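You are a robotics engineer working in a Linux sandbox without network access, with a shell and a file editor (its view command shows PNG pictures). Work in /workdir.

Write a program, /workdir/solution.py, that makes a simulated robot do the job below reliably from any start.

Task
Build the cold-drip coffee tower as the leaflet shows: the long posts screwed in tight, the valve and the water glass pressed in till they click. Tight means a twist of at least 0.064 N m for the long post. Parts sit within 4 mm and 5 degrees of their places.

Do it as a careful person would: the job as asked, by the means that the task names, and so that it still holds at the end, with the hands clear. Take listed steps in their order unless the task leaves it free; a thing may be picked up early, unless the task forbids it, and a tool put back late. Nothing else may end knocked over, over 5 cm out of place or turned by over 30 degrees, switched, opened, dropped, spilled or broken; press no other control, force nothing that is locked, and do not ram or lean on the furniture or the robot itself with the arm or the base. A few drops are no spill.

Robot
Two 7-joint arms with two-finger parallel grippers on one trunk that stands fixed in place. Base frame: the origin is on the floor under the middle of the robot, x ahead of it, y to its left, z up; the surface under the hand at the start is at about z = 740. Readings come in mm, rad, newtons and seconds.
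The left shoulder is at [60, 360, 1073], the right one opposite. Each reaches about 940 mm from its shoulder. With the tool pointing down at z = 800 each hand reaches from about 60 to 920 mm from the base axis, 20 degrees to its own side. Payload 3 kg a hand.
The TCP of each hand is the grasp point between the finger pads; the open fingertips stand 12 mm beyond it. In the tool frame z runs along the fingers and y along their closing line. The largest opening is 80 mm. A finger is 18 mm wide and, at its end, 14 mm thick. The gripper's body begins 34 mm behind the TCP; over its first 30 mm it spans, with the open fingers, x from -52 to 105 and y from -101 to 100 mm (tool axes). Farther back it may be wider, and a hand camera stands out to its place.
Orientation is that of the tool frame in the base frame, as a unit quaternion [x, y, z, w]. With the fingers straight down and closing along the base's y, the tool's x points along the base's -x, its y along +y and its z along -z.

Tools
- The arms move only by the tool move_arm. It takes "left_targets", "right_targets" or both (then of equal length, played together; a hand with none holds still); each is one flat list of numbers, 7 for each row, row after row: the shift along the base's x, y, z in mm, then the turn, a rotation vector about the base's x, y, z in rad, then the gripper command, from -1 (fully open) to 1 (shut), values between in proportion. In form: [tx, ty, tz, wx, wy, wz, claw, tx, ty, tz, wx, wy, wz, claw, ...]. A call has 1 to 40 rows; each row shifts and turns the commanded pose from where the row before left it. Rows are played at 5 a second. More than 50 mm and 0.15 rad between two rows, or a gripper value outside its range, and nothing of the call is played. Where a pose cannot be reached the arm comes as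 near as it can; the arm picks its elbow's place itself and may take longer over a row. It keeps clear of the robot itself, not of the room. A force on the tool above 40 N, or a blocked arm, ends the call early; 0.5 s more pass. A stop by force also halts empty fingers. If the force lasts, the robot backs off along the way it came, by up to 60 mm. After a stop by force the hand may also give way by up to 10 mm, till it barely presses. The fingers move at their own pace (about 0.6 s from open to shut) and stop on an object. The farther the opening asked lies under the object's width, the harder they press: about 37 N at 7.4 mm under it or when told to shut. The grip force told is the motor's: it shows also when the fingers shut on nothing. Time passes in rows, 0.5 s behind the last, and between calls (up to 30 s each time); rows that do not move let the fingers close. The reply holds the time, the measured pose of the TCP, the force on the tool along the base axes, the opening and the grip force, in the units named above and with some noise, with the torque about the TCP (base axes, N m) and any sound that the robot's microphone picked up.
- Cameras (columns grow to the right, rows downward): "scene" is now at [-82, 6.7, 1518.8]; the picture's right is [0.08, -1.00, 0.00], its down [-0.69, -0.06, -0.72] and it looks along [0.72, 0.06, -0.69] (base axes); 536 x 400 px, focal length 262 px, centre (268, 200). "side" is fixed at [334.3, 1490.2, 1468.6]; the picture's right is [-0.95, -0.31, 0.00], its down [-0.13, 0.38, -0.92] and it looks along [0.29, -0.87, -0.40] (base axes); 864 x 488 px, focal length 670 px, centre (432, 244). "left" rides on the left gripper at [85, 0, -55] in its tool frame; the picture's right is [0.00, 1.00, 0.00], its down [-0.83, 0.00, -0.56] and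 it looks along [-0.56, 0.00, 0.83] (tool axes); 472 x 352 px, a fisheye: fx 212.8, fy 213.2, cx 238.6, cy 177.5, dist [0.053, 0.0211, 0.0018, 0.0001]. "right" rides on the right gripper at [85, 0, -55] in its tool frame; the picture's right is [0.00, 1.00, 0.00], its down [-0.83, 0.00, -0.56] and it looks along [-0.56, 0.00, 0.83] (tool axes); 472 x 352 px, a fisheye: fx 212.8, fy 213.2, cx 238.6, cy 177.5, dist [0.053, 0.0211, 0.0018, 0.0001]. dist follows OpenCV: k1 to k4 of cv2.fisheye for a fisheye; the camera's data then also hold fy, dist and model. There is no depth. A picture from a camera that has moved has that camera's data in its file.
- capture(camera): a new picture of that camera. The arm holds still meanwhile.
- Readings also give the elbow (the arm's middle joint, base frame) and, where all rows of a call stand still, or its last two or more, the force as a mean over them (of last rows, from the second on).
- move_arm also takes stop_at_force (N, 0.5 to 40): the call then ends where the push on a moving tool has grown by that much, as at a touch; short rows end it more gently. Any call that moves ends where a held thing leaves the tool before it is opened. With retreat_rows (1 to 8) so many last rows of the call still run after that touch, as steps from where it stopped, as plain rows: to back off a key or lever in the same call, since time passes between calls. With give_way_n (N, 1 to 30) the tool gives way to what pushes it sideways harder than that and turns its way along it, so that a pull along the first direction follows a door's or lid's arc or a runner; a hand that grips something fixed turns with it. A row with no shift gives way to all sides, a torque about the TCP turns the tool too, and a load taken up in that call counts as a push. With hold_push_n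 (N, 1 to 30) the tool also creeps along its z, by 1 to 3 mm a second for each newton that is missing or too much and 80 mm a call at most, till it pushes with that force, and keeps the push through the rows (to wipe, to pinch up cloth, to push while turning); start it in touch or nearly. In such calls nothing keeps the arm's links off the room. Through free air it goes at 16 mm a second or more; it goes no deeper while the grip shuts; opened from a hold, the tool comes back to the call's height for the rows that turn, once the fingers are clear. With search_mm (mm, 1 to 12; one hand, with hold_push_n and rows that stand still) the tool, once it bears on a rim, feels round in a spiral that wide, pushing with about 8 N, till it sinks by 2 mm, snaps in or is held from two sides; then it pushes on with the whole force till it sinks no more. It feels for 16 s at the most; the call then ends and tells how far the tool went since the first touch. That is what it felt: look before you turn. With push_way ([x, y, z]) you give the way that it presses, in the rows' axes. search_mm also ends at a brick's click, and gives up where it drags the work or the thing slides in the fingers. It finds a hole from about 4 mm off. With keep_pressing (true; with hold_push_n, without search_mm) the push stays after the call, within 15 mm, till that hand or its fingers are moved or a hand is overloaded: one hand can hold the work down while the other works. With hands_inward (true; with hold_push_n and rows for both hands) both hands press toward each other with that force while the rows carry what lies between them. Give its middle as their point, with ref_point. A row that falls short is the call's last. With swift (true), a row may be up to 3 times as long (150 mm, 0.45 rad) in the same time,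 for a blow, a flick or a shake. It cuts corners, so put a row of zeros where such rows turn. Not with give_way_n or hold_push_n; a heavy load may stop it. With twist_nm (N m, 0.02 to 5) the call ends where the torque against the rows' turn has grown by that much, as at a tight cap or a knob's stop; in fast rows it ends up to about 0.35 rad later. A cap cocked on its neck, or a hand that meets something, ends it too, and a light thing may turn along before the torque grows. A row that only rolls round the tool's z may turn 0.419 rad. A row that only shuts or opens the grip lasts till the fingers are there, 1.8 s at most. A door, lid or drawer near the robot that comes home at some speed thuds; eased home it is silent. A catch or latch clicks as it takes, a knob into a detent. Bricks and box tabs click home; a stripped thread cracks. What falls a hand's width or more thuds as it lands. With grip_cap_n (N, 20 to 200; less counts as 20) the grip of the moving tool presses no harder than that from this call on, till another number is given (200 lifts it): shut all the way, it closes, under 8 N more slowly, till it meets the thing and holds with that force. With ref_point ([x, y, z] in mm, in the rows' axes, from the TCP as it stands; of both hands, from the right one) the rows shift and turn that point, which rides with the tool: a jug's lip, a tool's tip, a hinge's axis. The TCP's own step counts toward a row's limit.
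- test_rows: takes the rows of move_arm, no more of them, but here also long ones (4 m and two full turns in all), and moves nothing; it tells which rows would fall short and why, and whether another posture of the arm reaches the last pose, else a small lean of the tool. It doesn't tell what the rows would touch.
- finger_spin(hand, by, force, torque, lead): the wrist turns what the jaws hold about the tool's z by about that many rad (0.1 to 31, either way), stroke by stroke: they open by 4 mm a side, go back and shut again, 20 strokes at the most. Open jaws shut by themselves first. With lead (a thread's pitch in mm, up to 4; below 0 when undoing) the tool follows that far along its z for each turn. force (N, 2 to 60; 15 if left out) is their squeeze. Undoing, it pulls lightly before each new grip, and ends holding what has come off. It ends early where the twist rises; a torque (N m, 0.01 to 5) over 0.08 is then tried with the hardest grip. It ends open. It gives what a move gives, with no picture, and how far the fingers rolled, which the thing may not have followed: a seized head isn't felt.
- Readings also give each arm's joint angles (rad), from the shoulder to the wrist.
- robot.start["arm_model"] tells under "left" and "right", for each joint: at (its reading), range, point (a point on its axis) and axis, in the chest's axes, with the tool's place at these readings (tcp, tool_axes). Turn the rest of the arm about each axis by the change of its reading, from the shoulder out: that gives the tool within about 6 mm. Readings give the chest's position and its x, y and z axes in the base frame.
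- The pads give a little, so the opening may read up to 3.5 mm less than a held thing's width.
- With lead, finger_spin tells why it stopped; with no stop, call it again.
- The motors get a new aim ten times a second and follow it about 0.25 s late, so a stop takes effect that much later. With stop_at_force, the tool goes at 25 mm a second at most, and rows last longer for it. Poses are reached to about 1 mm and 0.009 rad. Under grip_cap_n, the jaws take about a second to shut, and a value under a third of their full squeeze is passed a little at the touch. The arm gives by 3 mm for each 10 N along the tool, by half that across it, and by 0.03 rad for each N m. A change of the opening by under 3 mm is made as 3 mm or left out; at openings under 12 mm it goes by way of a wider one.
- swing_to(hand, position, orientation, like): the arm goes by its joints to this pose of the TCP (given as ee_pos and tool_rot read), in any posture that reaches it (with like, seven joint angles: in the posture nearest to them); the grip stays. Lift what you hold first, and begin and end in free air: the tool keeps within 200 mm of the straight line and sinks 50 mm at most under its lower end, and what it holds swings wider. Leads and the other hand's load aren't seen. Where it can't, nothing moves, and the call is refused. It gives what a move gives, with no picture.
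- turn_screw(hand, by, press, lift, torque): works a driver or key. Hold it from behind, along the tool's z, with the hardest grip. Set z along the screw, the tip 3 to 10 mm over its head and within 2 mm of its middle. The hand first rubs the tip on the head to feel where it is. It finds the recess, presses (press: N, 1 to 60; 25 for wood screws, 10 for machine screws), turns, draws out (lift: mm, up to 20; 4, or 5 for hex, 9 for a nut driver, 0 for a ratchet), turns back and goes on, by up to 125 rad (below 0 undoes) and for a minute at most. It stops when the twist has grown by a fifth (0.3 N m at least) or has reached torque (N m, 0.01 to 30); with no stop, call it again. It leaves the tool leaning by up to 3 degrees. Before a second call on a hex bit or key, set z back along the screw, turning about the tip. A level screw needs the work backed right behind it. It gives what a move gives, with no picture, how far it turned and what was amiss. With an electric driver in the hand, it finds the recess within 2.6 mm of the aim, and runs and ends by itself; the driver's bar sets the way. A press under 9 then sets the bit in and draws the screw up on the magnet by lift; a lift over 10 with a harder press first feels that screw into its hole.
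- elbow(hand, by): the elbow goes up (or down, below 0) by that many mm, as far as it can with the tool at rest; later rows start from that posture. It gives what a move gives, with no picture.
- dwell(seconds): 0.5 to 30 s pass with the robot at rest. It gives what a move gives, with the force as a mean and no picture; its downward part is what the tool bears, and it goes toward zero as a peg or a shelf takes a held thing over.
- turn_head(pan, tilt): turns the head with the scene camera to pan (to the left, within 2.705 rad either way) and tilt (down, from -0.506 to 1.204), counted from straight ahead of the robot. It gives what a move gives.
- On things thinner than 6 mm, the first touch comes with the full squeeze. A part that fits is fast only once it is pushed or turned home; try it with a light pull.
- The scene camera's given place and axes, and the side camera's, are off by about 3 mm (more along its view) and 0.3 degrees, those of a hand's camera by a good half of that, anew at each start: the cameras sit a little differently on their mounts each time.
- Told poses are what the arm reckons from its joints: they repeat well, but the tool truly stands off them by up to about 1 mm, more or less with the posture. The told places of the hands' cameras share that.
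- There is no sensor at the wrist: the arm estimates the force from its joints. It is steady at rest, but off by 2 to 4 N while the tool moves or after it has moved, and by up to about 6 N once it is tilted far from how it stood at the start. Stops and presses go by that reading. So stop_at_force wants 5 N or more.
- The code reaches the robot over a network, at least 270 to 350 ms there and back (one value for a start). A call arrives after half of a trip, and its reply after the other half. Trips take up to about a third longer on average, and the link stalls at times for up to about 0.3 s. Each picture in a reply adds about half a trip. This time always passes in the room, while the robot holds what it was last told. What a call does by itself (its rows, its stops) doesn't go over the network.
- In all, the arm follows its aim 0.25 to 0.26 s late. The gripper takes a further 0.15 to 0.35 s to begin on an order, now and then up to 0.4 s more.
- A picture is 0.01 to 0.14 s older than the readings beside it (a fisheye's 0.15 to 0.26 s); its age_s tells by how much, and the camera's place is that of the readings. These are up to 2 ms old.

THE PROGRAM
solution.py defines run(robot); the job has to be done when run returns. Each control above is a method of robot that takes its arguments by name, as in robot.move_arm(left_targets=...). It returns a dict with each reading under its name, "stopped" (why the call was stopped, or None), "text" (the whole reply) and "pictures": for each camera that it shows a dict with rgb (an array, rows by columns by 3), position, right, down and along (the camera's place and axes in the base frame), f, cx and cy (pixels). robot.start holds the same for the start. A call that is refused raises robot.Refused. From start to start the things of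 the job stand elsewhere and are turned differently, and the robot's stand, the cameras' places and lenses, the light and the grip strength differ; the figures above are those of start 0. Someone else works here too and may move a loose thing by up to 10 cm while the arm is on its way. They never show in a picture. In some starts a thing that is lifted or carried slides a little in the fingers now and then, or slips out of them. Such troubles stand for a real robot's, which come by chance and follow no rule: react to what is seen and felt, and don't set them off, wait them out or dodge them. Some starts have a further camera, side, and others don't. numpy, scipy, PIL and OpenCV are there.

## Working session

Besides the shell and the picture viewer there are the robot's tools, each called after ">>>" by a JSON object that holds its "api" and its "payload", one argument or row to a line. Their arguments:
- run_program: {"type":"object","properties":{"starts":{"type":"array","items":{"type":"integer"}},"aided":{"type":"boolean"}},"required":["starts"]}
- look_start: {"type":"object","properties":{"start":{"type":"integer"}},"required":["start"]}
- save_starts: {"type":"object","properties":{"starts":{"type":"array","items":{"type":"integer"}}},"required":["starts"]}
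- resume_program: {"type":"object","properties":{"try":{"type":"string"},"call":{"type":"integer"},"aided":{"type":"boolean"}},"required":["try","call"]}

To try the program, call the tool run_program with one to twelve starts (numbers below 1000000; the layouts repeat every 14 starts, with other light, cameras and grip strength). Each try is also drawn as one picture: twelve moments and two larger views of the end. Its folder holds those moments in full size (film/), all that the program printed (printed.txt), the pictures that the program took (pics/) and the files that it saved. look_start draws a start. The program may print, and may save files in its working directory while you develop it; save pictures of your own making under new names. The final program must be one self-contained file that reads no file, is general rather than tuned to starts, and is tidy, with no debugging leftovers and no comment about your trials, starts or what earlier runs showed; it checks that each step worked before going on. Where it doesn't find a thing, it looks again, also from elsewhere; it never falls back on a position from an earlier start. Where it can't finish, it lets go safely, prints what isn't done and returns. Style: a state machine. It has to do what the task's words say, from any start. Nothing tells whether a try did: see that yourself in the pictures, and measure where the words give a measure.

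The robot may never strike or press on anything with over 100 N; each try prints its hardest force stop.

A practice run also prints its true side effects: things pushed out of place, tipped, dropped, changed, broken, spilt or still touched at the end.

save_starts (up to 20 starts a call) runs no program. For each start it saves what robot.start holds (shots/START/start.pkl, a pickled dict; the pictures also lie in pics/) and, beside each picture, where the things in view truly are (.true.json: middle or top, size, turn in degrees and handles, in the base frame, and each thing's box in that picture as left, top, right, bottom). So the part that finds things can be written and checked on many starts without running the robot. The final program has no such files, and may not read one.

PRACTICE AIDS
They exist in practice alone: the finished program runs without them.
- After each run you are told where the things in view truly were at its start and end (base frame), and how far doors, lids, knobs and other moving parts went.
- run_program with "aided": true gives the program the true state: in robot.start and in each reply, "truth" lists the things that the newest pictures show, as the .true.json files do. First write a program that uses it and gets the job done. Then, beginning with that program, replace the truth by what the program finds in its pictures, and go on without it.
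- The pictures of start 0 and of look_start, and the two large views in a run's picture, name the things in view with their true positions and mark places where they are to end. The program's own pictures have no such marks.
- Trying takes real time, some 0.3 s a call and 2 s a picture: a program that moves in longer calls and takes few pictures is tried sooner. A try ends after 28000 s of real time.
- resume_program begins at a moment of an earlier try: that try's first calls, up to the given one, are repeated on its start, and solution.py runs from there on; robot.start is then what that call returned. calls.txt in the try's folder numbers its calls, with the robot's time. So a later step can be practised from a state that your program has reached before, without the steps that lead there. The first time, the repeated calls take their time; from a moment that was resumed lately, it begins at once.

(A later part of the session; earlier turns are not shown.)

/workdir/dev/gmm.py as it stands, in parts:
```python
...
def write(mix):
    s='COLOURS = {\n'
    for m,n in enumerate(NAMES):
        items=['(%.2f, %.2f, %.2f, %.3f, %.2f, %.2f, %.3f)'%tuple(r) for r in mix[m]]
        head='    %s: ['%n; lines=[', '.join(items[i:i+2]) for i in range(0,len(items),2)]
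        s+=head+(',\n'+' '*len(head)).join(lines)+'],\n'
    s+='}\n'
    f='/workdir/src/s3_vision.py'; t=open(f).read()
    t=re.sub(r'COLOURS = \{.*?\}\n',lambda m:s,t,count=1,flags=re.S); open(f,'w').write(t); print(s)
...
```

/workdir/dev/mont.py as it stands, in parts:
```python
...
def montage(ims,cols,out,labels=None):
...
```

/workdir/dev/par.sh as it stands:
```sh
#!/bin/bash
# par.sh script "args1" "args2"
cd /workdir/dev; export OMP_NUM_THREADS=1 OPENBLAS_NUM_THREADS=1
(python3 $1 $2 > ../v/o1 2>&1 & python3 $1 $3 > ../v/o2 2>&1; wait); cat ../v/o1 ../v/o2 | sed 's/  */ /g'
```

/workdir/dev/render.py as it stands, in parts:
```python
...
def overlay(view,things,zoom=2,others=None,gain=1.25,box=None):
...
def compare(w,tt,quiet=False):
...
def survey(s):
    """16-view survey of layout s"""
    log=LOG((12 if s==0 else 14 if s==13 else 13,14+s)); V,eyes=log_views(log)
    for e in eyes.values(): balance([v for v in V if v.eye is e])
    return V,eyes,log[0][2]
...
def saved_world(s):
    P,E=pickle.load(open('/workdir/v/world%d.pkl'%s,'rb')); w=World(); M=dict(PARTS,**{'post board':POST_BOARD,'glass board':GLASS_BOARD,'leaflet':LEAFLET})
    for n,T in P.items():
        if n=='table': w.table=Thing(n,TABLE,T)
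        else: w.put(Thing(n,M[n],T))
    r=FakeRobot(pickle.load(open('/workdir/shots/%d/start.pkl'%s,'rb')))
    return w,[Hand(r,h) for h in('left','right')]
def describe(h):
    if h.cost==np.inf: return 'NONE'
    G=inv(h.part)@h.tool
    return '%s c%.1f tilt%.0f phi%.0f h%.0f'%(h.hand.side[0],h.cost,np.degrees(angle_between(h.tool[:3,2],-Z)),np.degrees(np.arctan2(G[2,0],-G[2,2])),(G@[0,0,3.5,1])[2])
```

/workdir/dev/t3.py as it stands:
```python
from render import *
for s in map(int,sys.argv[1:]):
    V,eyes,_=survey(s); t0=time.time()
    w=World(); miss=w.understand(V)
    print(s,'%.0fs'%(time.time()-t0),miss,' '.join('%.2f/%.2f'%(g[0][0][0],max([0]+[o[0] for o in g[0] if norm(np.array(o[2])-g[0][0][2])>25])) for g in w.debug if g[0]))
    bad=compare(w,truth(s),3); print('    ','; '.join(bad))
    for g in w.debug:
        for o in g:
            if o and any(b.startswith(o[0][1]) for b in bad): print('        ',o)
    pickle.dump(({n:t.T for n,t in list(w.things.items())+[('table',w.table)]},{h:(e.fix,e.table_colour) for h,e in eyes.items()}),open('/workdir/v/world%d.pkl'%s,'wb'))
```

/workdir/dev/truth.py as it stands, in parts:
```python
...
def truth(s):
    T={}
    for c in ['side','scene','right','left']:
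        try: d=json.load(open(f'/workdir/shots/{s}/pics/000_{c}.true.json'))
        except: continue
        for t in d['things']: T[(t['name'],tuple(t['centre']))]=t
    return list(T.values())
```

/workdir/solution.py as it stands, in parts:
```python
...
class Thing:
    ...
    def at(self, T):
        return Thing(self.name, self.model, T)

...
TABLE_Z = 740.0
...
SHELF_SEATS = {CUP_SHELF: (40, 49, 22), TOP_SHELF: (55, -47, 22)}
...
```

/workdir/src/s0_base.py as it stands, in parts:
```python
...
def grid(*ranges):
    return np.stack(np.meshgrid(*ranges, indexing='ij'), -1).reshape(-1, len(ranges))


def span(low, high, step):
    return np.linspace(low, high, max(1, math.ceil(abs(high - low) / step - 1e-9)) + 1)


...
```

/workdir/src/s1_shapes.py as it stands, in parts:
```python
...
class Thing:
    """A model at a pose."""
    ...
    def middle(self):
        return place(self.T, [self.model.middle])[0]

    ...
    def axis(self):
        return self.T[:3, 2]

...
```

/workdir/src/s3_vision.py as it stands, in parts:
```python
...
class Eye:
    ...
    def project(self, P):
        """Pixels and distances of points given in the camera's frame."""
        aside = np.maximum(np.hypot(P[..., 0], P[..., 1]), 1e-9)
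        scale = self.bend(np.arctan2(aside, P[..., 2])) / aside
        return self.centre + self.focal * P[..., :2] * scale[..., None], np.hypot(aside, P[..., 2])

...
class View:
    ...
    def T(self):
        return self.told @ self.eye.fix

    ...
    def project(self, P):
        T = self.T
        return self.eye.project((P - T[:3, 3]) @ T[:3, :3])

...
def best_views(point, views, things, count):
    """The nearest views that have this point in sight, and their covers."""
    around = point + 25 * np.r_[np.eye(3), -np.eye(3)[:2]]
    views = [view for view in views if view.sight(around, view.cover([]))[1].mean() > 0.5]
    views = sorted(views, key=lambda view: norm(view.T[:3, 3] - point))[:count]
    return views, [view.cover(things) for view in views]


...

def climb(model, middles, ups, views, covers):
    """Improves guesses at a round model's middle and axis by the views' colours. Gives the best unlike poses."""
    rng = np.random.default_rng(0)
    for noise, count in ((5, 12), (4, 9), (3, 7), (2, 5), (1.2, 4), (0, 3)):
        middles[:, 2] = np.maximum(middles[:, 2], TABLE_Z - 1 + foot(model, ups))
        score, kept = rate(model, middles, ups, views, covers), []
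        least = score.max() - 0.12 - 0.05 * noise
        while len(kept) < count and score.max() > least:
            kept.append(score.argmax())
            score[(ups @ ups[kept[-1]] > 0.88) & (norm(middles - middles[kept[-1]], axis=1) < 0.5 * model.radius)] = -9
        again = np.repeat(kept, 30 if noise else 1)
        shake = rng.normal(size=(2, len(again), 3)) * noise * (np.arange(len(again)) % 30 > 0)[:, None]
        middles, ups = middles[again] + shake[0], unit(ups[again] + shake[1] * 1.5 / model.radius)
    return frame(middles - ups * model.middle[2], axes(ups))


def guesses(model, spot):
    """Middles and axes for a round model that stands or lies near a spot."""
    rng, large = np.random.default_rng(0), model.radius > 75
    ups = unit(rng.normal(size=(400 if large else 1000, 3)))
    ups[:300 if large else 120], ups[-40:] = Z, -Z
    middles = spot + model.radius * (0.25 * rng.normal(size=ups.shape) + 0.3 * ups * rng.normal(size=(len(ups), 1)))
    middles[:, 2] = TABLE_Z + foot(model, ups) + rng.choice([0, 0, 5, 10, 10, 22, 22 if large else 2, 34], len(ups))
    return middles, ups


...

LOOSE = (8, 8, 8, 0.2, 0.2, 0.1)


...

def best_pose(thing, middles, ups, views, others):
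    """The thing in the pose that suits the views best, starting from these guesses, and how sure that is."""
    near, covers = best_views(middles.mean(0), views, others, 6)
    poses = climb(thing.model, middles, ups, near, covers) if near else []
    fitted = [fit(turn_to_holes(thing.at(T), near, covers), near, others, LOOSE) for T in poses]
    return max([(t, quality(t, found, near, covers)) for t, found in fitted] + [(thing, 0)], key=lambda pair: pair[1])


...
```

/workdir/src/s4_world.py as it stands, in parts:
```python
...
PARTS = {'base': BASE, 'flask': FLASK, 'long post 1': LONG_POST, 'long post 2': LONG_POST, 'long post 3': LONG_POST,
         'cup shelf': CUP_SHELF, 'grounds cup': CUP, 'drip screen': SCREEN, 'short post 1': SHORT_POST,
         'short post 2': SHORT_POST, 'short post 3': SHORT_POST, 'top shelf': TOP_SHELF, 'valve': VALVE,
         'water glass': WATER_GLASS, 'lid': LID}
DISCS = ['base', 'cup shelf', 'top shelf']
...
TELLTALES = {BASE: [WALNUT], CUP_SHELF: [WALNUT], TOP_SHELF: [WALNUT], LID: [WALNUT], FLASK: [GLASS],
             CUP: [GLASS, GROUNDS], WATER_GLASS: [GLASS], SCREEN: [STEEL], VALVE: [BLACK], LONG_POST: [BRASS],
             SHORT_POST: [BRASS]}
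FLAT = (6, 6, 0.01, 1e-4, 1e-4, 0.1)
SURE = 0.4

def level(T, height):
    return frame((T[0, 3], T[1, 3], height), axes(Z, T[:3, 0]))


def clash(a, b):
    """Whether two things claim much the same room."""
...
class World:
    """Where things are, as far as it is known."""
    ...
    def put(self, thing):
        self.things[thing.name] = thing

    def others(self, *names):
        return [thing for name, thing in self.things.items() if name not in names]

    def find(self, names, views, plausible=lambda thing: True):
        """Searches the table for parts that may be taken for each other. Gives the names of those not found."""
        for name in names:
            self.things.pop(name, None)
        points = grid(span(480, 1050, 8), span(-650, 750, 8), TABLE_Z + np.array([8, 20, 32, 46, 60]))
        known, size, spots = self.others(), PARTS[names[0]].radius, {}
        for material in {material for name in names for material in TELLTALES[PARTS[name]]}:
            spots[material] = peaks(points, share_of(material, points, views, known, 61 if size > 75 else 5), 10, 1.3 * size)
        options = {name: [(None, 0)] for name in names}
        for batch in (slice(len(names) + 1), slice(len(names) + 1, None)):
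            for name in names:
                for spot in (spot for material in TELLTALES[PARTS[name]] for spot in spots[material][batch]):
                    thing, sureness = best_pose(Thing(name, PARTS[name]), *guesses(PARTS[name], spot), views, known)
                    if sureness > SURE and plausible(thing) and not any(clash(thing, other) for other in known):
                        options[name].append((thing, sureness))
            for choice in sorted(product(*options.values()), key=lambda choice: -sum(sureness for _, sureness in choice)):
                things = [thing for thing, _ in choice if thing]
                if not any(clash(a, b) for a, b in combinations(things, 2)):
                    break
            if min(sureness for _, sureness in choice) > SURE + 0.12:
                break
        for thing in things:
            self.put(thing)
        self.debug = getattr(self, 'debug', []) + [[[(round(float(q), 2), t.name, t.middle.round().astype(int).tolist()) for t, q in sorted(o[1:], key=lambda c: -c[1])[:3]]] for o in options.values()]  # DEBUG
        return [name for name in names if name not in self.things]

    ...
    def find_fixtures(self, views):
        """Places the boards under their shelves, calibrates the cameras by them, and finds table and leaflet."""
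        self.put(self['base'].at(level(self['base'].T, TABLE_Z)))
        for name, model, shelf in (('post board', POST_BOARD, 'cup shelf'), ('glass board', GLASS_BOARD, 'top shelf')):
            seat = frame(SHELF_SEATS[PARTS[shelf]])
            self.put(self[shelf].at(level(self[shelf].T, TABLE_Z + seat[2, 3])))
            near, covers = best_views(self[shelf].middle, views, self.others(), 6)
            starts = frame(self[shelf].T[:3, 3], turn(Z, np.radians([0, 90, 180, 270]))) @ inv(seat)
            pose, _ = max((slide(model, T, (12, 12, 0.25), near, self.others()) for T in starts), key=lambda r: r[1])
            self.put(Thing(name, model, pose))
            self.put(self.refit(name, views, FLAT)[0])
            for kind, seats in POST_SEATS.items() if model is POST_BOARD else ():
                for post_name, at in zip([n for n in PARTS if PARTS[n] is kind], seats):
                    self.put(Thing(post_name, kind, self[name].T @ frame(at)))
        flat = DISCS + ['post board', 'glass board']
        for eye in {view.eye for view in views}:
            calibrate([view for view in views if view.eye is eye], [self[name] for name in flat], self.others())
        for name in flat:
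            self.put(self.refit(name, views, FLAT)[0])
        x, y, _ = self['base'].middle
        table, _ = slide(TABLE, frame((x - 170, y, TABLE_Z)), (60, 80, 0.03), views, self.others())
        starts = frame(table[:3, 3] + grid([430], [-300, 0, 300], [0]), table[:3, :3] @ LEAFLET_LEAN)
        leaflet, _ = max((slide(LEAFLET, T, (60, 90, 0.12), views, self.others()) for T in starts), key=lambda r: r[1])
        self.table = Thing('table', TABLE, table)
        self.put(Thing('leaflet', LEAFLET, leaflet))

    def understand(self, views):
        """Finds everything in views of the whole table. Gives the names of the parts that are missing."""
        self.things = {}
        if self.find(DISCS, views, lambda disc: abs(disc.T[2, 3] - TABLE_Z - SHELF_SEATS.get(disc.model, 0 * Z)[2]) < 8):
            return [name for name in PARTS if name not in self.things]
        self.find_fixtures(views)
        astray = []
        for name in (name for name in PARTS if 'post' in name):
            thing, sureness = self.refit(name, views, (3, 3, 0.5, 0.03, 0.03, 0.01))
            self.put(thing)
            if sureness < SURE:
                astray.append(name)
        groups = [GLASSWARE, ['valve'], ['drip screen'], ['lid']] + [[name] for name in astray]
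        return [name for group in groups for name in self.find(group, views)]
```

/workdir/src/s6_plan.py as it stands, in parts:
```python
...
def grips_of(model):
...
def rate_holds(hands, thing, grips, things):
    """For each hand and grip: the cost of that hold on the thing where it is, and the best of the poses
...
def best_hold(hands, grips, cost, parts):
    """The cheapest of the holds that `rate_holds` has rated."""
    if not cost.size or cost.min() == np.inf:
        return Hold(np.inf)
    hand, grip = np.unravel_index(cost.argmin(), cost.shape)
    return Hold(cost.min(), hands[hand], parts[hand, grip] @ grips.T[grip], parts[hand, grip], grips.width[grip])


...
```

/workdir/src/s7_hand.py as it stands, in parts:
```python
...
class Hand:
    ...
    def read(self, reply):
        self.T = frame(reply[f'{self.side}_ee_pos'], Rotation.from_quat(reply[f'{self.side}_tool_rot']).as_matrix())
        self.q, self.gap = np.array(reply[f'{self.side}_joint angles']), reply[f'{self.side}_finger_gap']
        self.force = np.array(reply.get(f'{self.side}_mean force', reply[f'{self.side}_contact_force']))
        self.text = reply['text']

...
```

```bash
cd /workdir; python3 - <<'E'
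import re
p='src/s3_vision.py'; s=open(p).read()
s=s.replace('''def climb(model, middles, ups, views, covers):
    """Improves guesses at a round model's middle and axis by the views' colours. Gives the best unlike poses."""
    rng = np.random.default_rng(0)
''','''def climb(model, middles, ups, views, covers, flat):
    """Improves guesses at a round model's middle and axis by the views' colours. Gives the best unlike poses.
    `flat` keeps the guesses' height and axis."""
    rng, freedom = np.random.default_rng(0), np.array([[[1, 1, 0]], [[0, 0, 0]]]) if flat else 1
''')
s=s.replace("shake = rng.normal(size=(2, len(again), 3)) * noise * (np.arange(len(again)) % 30 > 0)[:, None]","shake = rng.normal(size=(2, len(again), 3)) * noise * freedom * (np.arange(len(again)) % 30 > 0)[:, None]")
s=s.replace('''def guesses(model, spot):
    """Middles and axes for a round model that stands or lies near a spot."""
    rng, large = np.random.default_rng(0), model.radius > 75
''','''def guesses(model, spot, height=None):
    """Middles and axes for a round model that stands or lies near a spot, or stands at a known height there."""
    rng, large = np.random.default_rng(0), model.radius > 75
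    if height is not None:
        shifts = grid(span(-56, 56, 8), span(-56, 56, 8), [TABLE_Z + height + model.middle[2] - spot[2]])
        return spot + shifts, np.tile(Z, (len(shifts), 1))
''')
s=s.replace('''LOOSE = (8, 8, 8, 0.2, 0.2, 0.1)
''','''LOOSE, FLAT = (8, 8, 8, 0.2, 0.2, 0.1), (6, 6, 0.01, 1e-4, 1e-4, 0.1)
''')
s=s.replace('''def best_pose(thing, middles, ups, views, others):''','''def best_pose(thing, middles, ups, views, others, flat=False):''')
s=s.replace("poses = climb(thing.model, middles, ups, near, covers) if near else []","poses = climb(thing.model, middles, ups, near, covers, flat) if near else []")
s=s.replace("near, others, LOOSE) for T in poses]","near, others, FLAT if flat else LOOSE) for T in poses]")
open(p,'w').write(s)
p='src/s4_world.py'; s=open(p).read()
s=s.replace("FLAT = (6, 6, 0.01, 1e-4, 1e-4, 0.1)\n","")
s=s.replace('''def find(self, names, views, plausible=lambda thing: True):
        """Searches the table for parts that may be taken for each other. Gives the names of those not found."""''','''def find(self, names, views, heights=None):
        """Searches the table for parts that may be taken for each other, perhaps standing at known heights.
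        Gives the names of those not found."""''')
s=s.replace('''            for name in names:
                for spot in (spot for material in TELLTALES[PARTS[name]] for spot in spots[material][batch]):
                    thing, sureness = best_pose(Thing(name, PARTS[name]), *guesses(PARTS[name], spot), views, known)
                    if sureness > SURE and plausible(thing) and not any(clash(thing, other) for other in known):''','''            for name, height in zip(names, heights or [None] * len(names)):
                for spot in (spot for material in TELLTALES[PARTS[name]] for spot in spots[material][batch]):
                    starts = guesses(PARTS[name], spot, height)
                    thing, sureness = best_pose(Thing(name, PARTS[name]), *starts, views, known, height is not None)
                    if sureness > SURE and not any(clash(thing, other) for other in known):''')
s=s.replace('''        if self.find(DISCS, views, lambda disc: abs(disc.T[2, 3] - TABLE_Z - SHELF_SEATS.get(disc.model, 0 * Z)[2]) < 8):''','''        if self.find(DISCS, views, [SHELF_SEATS.get(PARTS[name], 0 * Z)[2] for name in DISCS]):''')
s=s.replace('''        self.put(self['base'].at(level(self['base'].T, TABLE_Z)))
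''','').replace('''            self.put(self[shelf].at(level(self[shelf].T, TABLE_Z + seat[2, 3])))
''','')
open(p,'w').write(s)
E
cat > dev/t5.py <<'E'
from render import *
for s in map(int,sys.argv[1:]):
    V,eyes,_=survey(s); t0=time.time()
    w=World(); miss=w.find(DISCS,V,[0,22,22])
    print(s,'%.0fs'%(time.time()-t0),miss,' '.join('%.2f/%.2f'%(g[0][0][0],max([0]+[o[0] for o in g[0] if norm(np.array(o[2])-g[0][0][2])>25])) for g in w.debug if g[0]), [b for b in compare(w,truth(s),4) if 'MISS' not in b])
E
dev/par.sh t5.py "0 1 2 3 4 5 6" "7 8 9 10 11 12 13"
```

```text
0 5s [] 0.54/0.00 0.53/0.49 0.62/0.42 []
1 3s [] 0.60/0.00 0.59/0.47 0.54/0.47 []
2 4s [] 0.52/0.00 0.53/0.43 0.53/0.41 []
3 3s [] 0.69/0.00 0.60/0.51 0.66/0.50 []
4 4s [] 0.57/0.00 0.55/0.45 0.54/0.46 []
5 10s [] 0.61/0.00 0.60/0.00 0.52/0.47 []
6 4s [] 0.65/0.00 0.61/0.50 0.67/0.48 []
7 5s [] 0.58/0.00 0.56/0.47 0.62/0.45 []
8 10s [] 0.59/0.00 0.59/0.44 0.50/0.48 []
9 9s [] 0.55/0.00 0.51/0.43 0.54/0.00 []
10 11s [] 0.49/0.00 0.49/0.44 0.54/0.41 []
11 10s [] 0.60/0.00 0.50/0.43 0.54/0.40 []
12 3s [] 0.59/0.00 0.54/0.52 0.68/0.00 []
13 3s [] 0.56/0.00 0.55/0.43 0.54/0.46 []
```

```bash
cd /workdir; dev/par.sh t3.py "0 1 2 3 4 5 6" "7 8 9 10 11 12 13" | cut -c1-200; cat > dev/t6.py <<'E'
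from render import *
ims=[];lab=[]
for s,n in ((0,'valve'),(12,'valve'),(4,'water glass'),(7,'water glass')):
    V,eyes,_=survey(s); w,h=saved_world(s)
    near,_=best_views(w[n].middle,V,[],2)
    for v in near:
        uv,d=v.project(w[n].middle); im=np.pad(overlay(v,[w[n]],2,w.others()),((300,300),(300,300),(0,0))); u,vv=(uv*2).astype(int)+300
        ims.append(im[vv-170:vv+170,u-170:u+170]); lab.append('%d %s %s ax %s'%(s,n,w[n].middle.round(),w[n].axis.round(1)))
montage(ims,4,'/workdir/v/a.png',lab)
E
cd dev; python3 t6.py
```

```text
0 40s [] 0.54/0.00 0.53/0.49 0.62/0.42 0.67/0.56 0.67/0.52 0.68/0.47 0.64/0.00 0.64/0.00 0.66/0.00
 
1 25s [] 0.60/0.00 0.59/0.47 0.54/0.47 0.67/0.53 0.71/0.50 0.65/0.44 0.64/0.00 0.67/0.00 0.73/0.00
 
2 25s [] 0.52/0.00 0.53/0.43 0.53/0.41 0.67/0.47 0.62/0.49 0.61/0.00 0.55/0.00 0.54/0.00 0.72/0.00
 drip screen [-0.5 4.3 -0.8] -13
 [(0.54, 'drip screen', [737, -432, 763])]
3 24s [] 0.69/0.00 0.60/0.51 0.66/0.50 0.71/0.53 0.70/0.45 0.67/0.46 0.62/0.00 0.66/0.00 0.57/0.00
 
4 25s [] 0.57/0.00 0.55/0.45 0.54/0.46 0.69/0.52 0.68/0.53 0.68/0.48 0.58/0.00 0.65/0.00 0.65/0.00
 
5 34s [] 0.61/0.00 0.60/0.00 0.52/0.47 0.61/0.46 0.59/0.50 0.57/0.45 0.52/0.00 0.59/0.00 0.70/0.00
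 
6 37s [] 0.65/0.00 0.61/0.50 0.67/0.48 0.68/0.45 0.63/0.48 0.71/0.46 0.63/0.00 0.61/0.00 0.68/0.00
 
7 33s [] 0.58/0.00 0.56/0.47 0.62/0.45 0.70/0.45 0.71/0.48 0.68/0.46 0.65/0.00 0.63/0.00 0.54/0.00
 
8 31s [] 0.59/0.00 0.59/0.44 0.50/0.48 0.67/0.49 0.60/0.52 0.65/0.48 0.65/0.00 0.63/0.00 0.70/0.00
 
9 32s [] 0.55/0.00 0.51/0.43 0.54/0.00 0.65/0.47 0.60/0.50 0.64/0.41 0.60/0.00 0.61/0.00 0.70/0.00
 
10 34s [] 0.49/0.00 0.49/0.44 0.54/0.41 0.63/0.50 0.62/0.46 0.69/0.44 0.56/0.00 0.61/0.00 0.74/0.00
 
11 32s [] 0.60/0.00 0.50/0.43 0.54/0.40 0.65/0.44 0.64/0.47 0.72/0.47 0.63/0.00 0.62/0.00 0.65/0.00
 
12 24s [] 0.59/0.00 0.54/0.52 0.68/0.00 0.64/0.51 0.60/0.49 0.69/0.46 0.63/0.00 0.63/0.00 0.73/0.00
 
13 24s [] 0.56/0.00 0.55/0.43 0.54/0.46 0.68/0.54 0.70/0.46 0.64/0.45 0.54/0.00 0.66/0.00 0.73/0.00
 valve [ 1.2 -0.2 2.3] +6
 [(0.54, 'valve', [699, -71, 753])]
```

View /workdir/v/a.png

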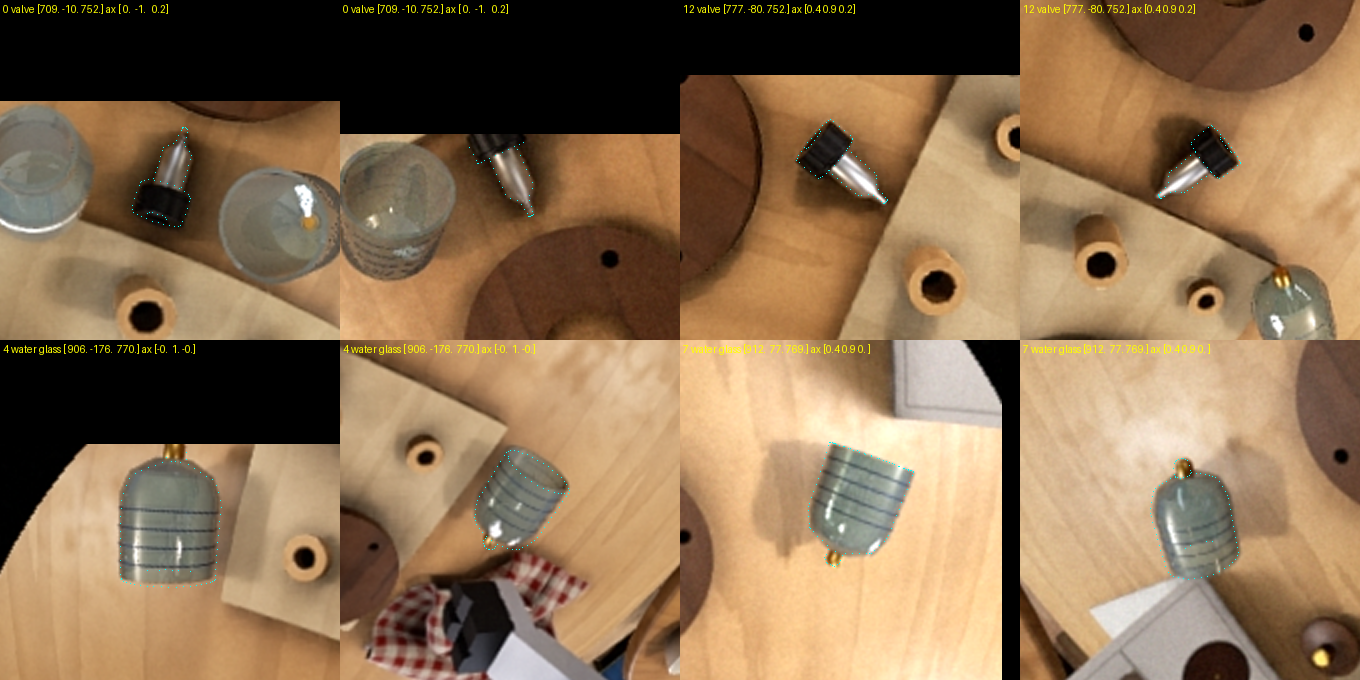

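```bash
cd /workdir; cat > dev/t7.py <<'E'
from render import *
for s,n in ((0,'valve'),(12,'valve'),(4,'water glass'),(7,'water glass')):
    w,hands=saved_world(s); t=w[n]; g=grips_of(t.model)
    for tag,things in (('all',w.others(n)),('none',[])):
        c,parts=rate_holds(hands,t,g,things); h=best_hold(hands,g,c,parts)
        print(s,n,tag,(c<np.inf).sum(1),describe(h))
    for o in w.others(n):
        if norm(o.middle-t.middle)<220:
            c,parts=rate_holds(hands,t,g,[x for x in w.others(n) if x is not o]); print('    without',o.name,(c<np.inf).sum(1),end=';')
    print()
    print('   dist',[round(norm((t.middle-h.arm.shoulder)[:2])) for h in hands], hands[0].arm.low.round(2), hands[0].arm.high.round(2))
E
cd dev; python3 t7.py
```

```text
0 valve all [0 0] NONE
0 valve none [179 195] r c0.0 tilt1 phi75 h56
    without base [0 0];    without glass board [0 0];    without flask [0 0];    without grounds cup [0 0];    without water glass [2 0];
   dist [748, 738] [-2.86 -1.73 -2.86  0.1  -2.86 -0.58 -3.65] [2.86 1.73 2.86 3.04 2.86 3.12 2.08]
12 valve all [12 70] r c0.1 tilt11 phi-75 h42
12 valve none [ 12 150] r c0.0 tilt3 phi-75 h21
    without base [12 70];    without top shelf [12 70];    without glass board [12 87];    without flask [12 70];    without grounds cup [12 70];    without water glass [12 83];
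   dist [841, 769] [-2.86 -1.73 -2.86  0.1  -2.86 -0.58 -3.65] [2.86 1.73 2.86 3.04 2.86 3.12 2.08]
4 water glass all [0 0] NONE
4 water glass none [ 0 77] r c1.1 tilt30 phi-90 h56
    without top shelf [0 0];    without glass board [ 0 75];
   dist [1002, 866] [-2.86 -1.73 -2.86  0.1  -2.86 -0.58 -3.65] [2.86 1.73 2.86 3.04 2.86 3.12 2.08]
7 water glass all [0 0] NONE
7 water glass none [0 0] NONE
    without base [0 0];    without lid [0 0];
   dist [897, 958] [-2.86 -1.73 -2.86  0.1  -2.86 -0.58 -3.65] [2.86 1.73 2.86 3.04 2.86 3.12 2.08]
```

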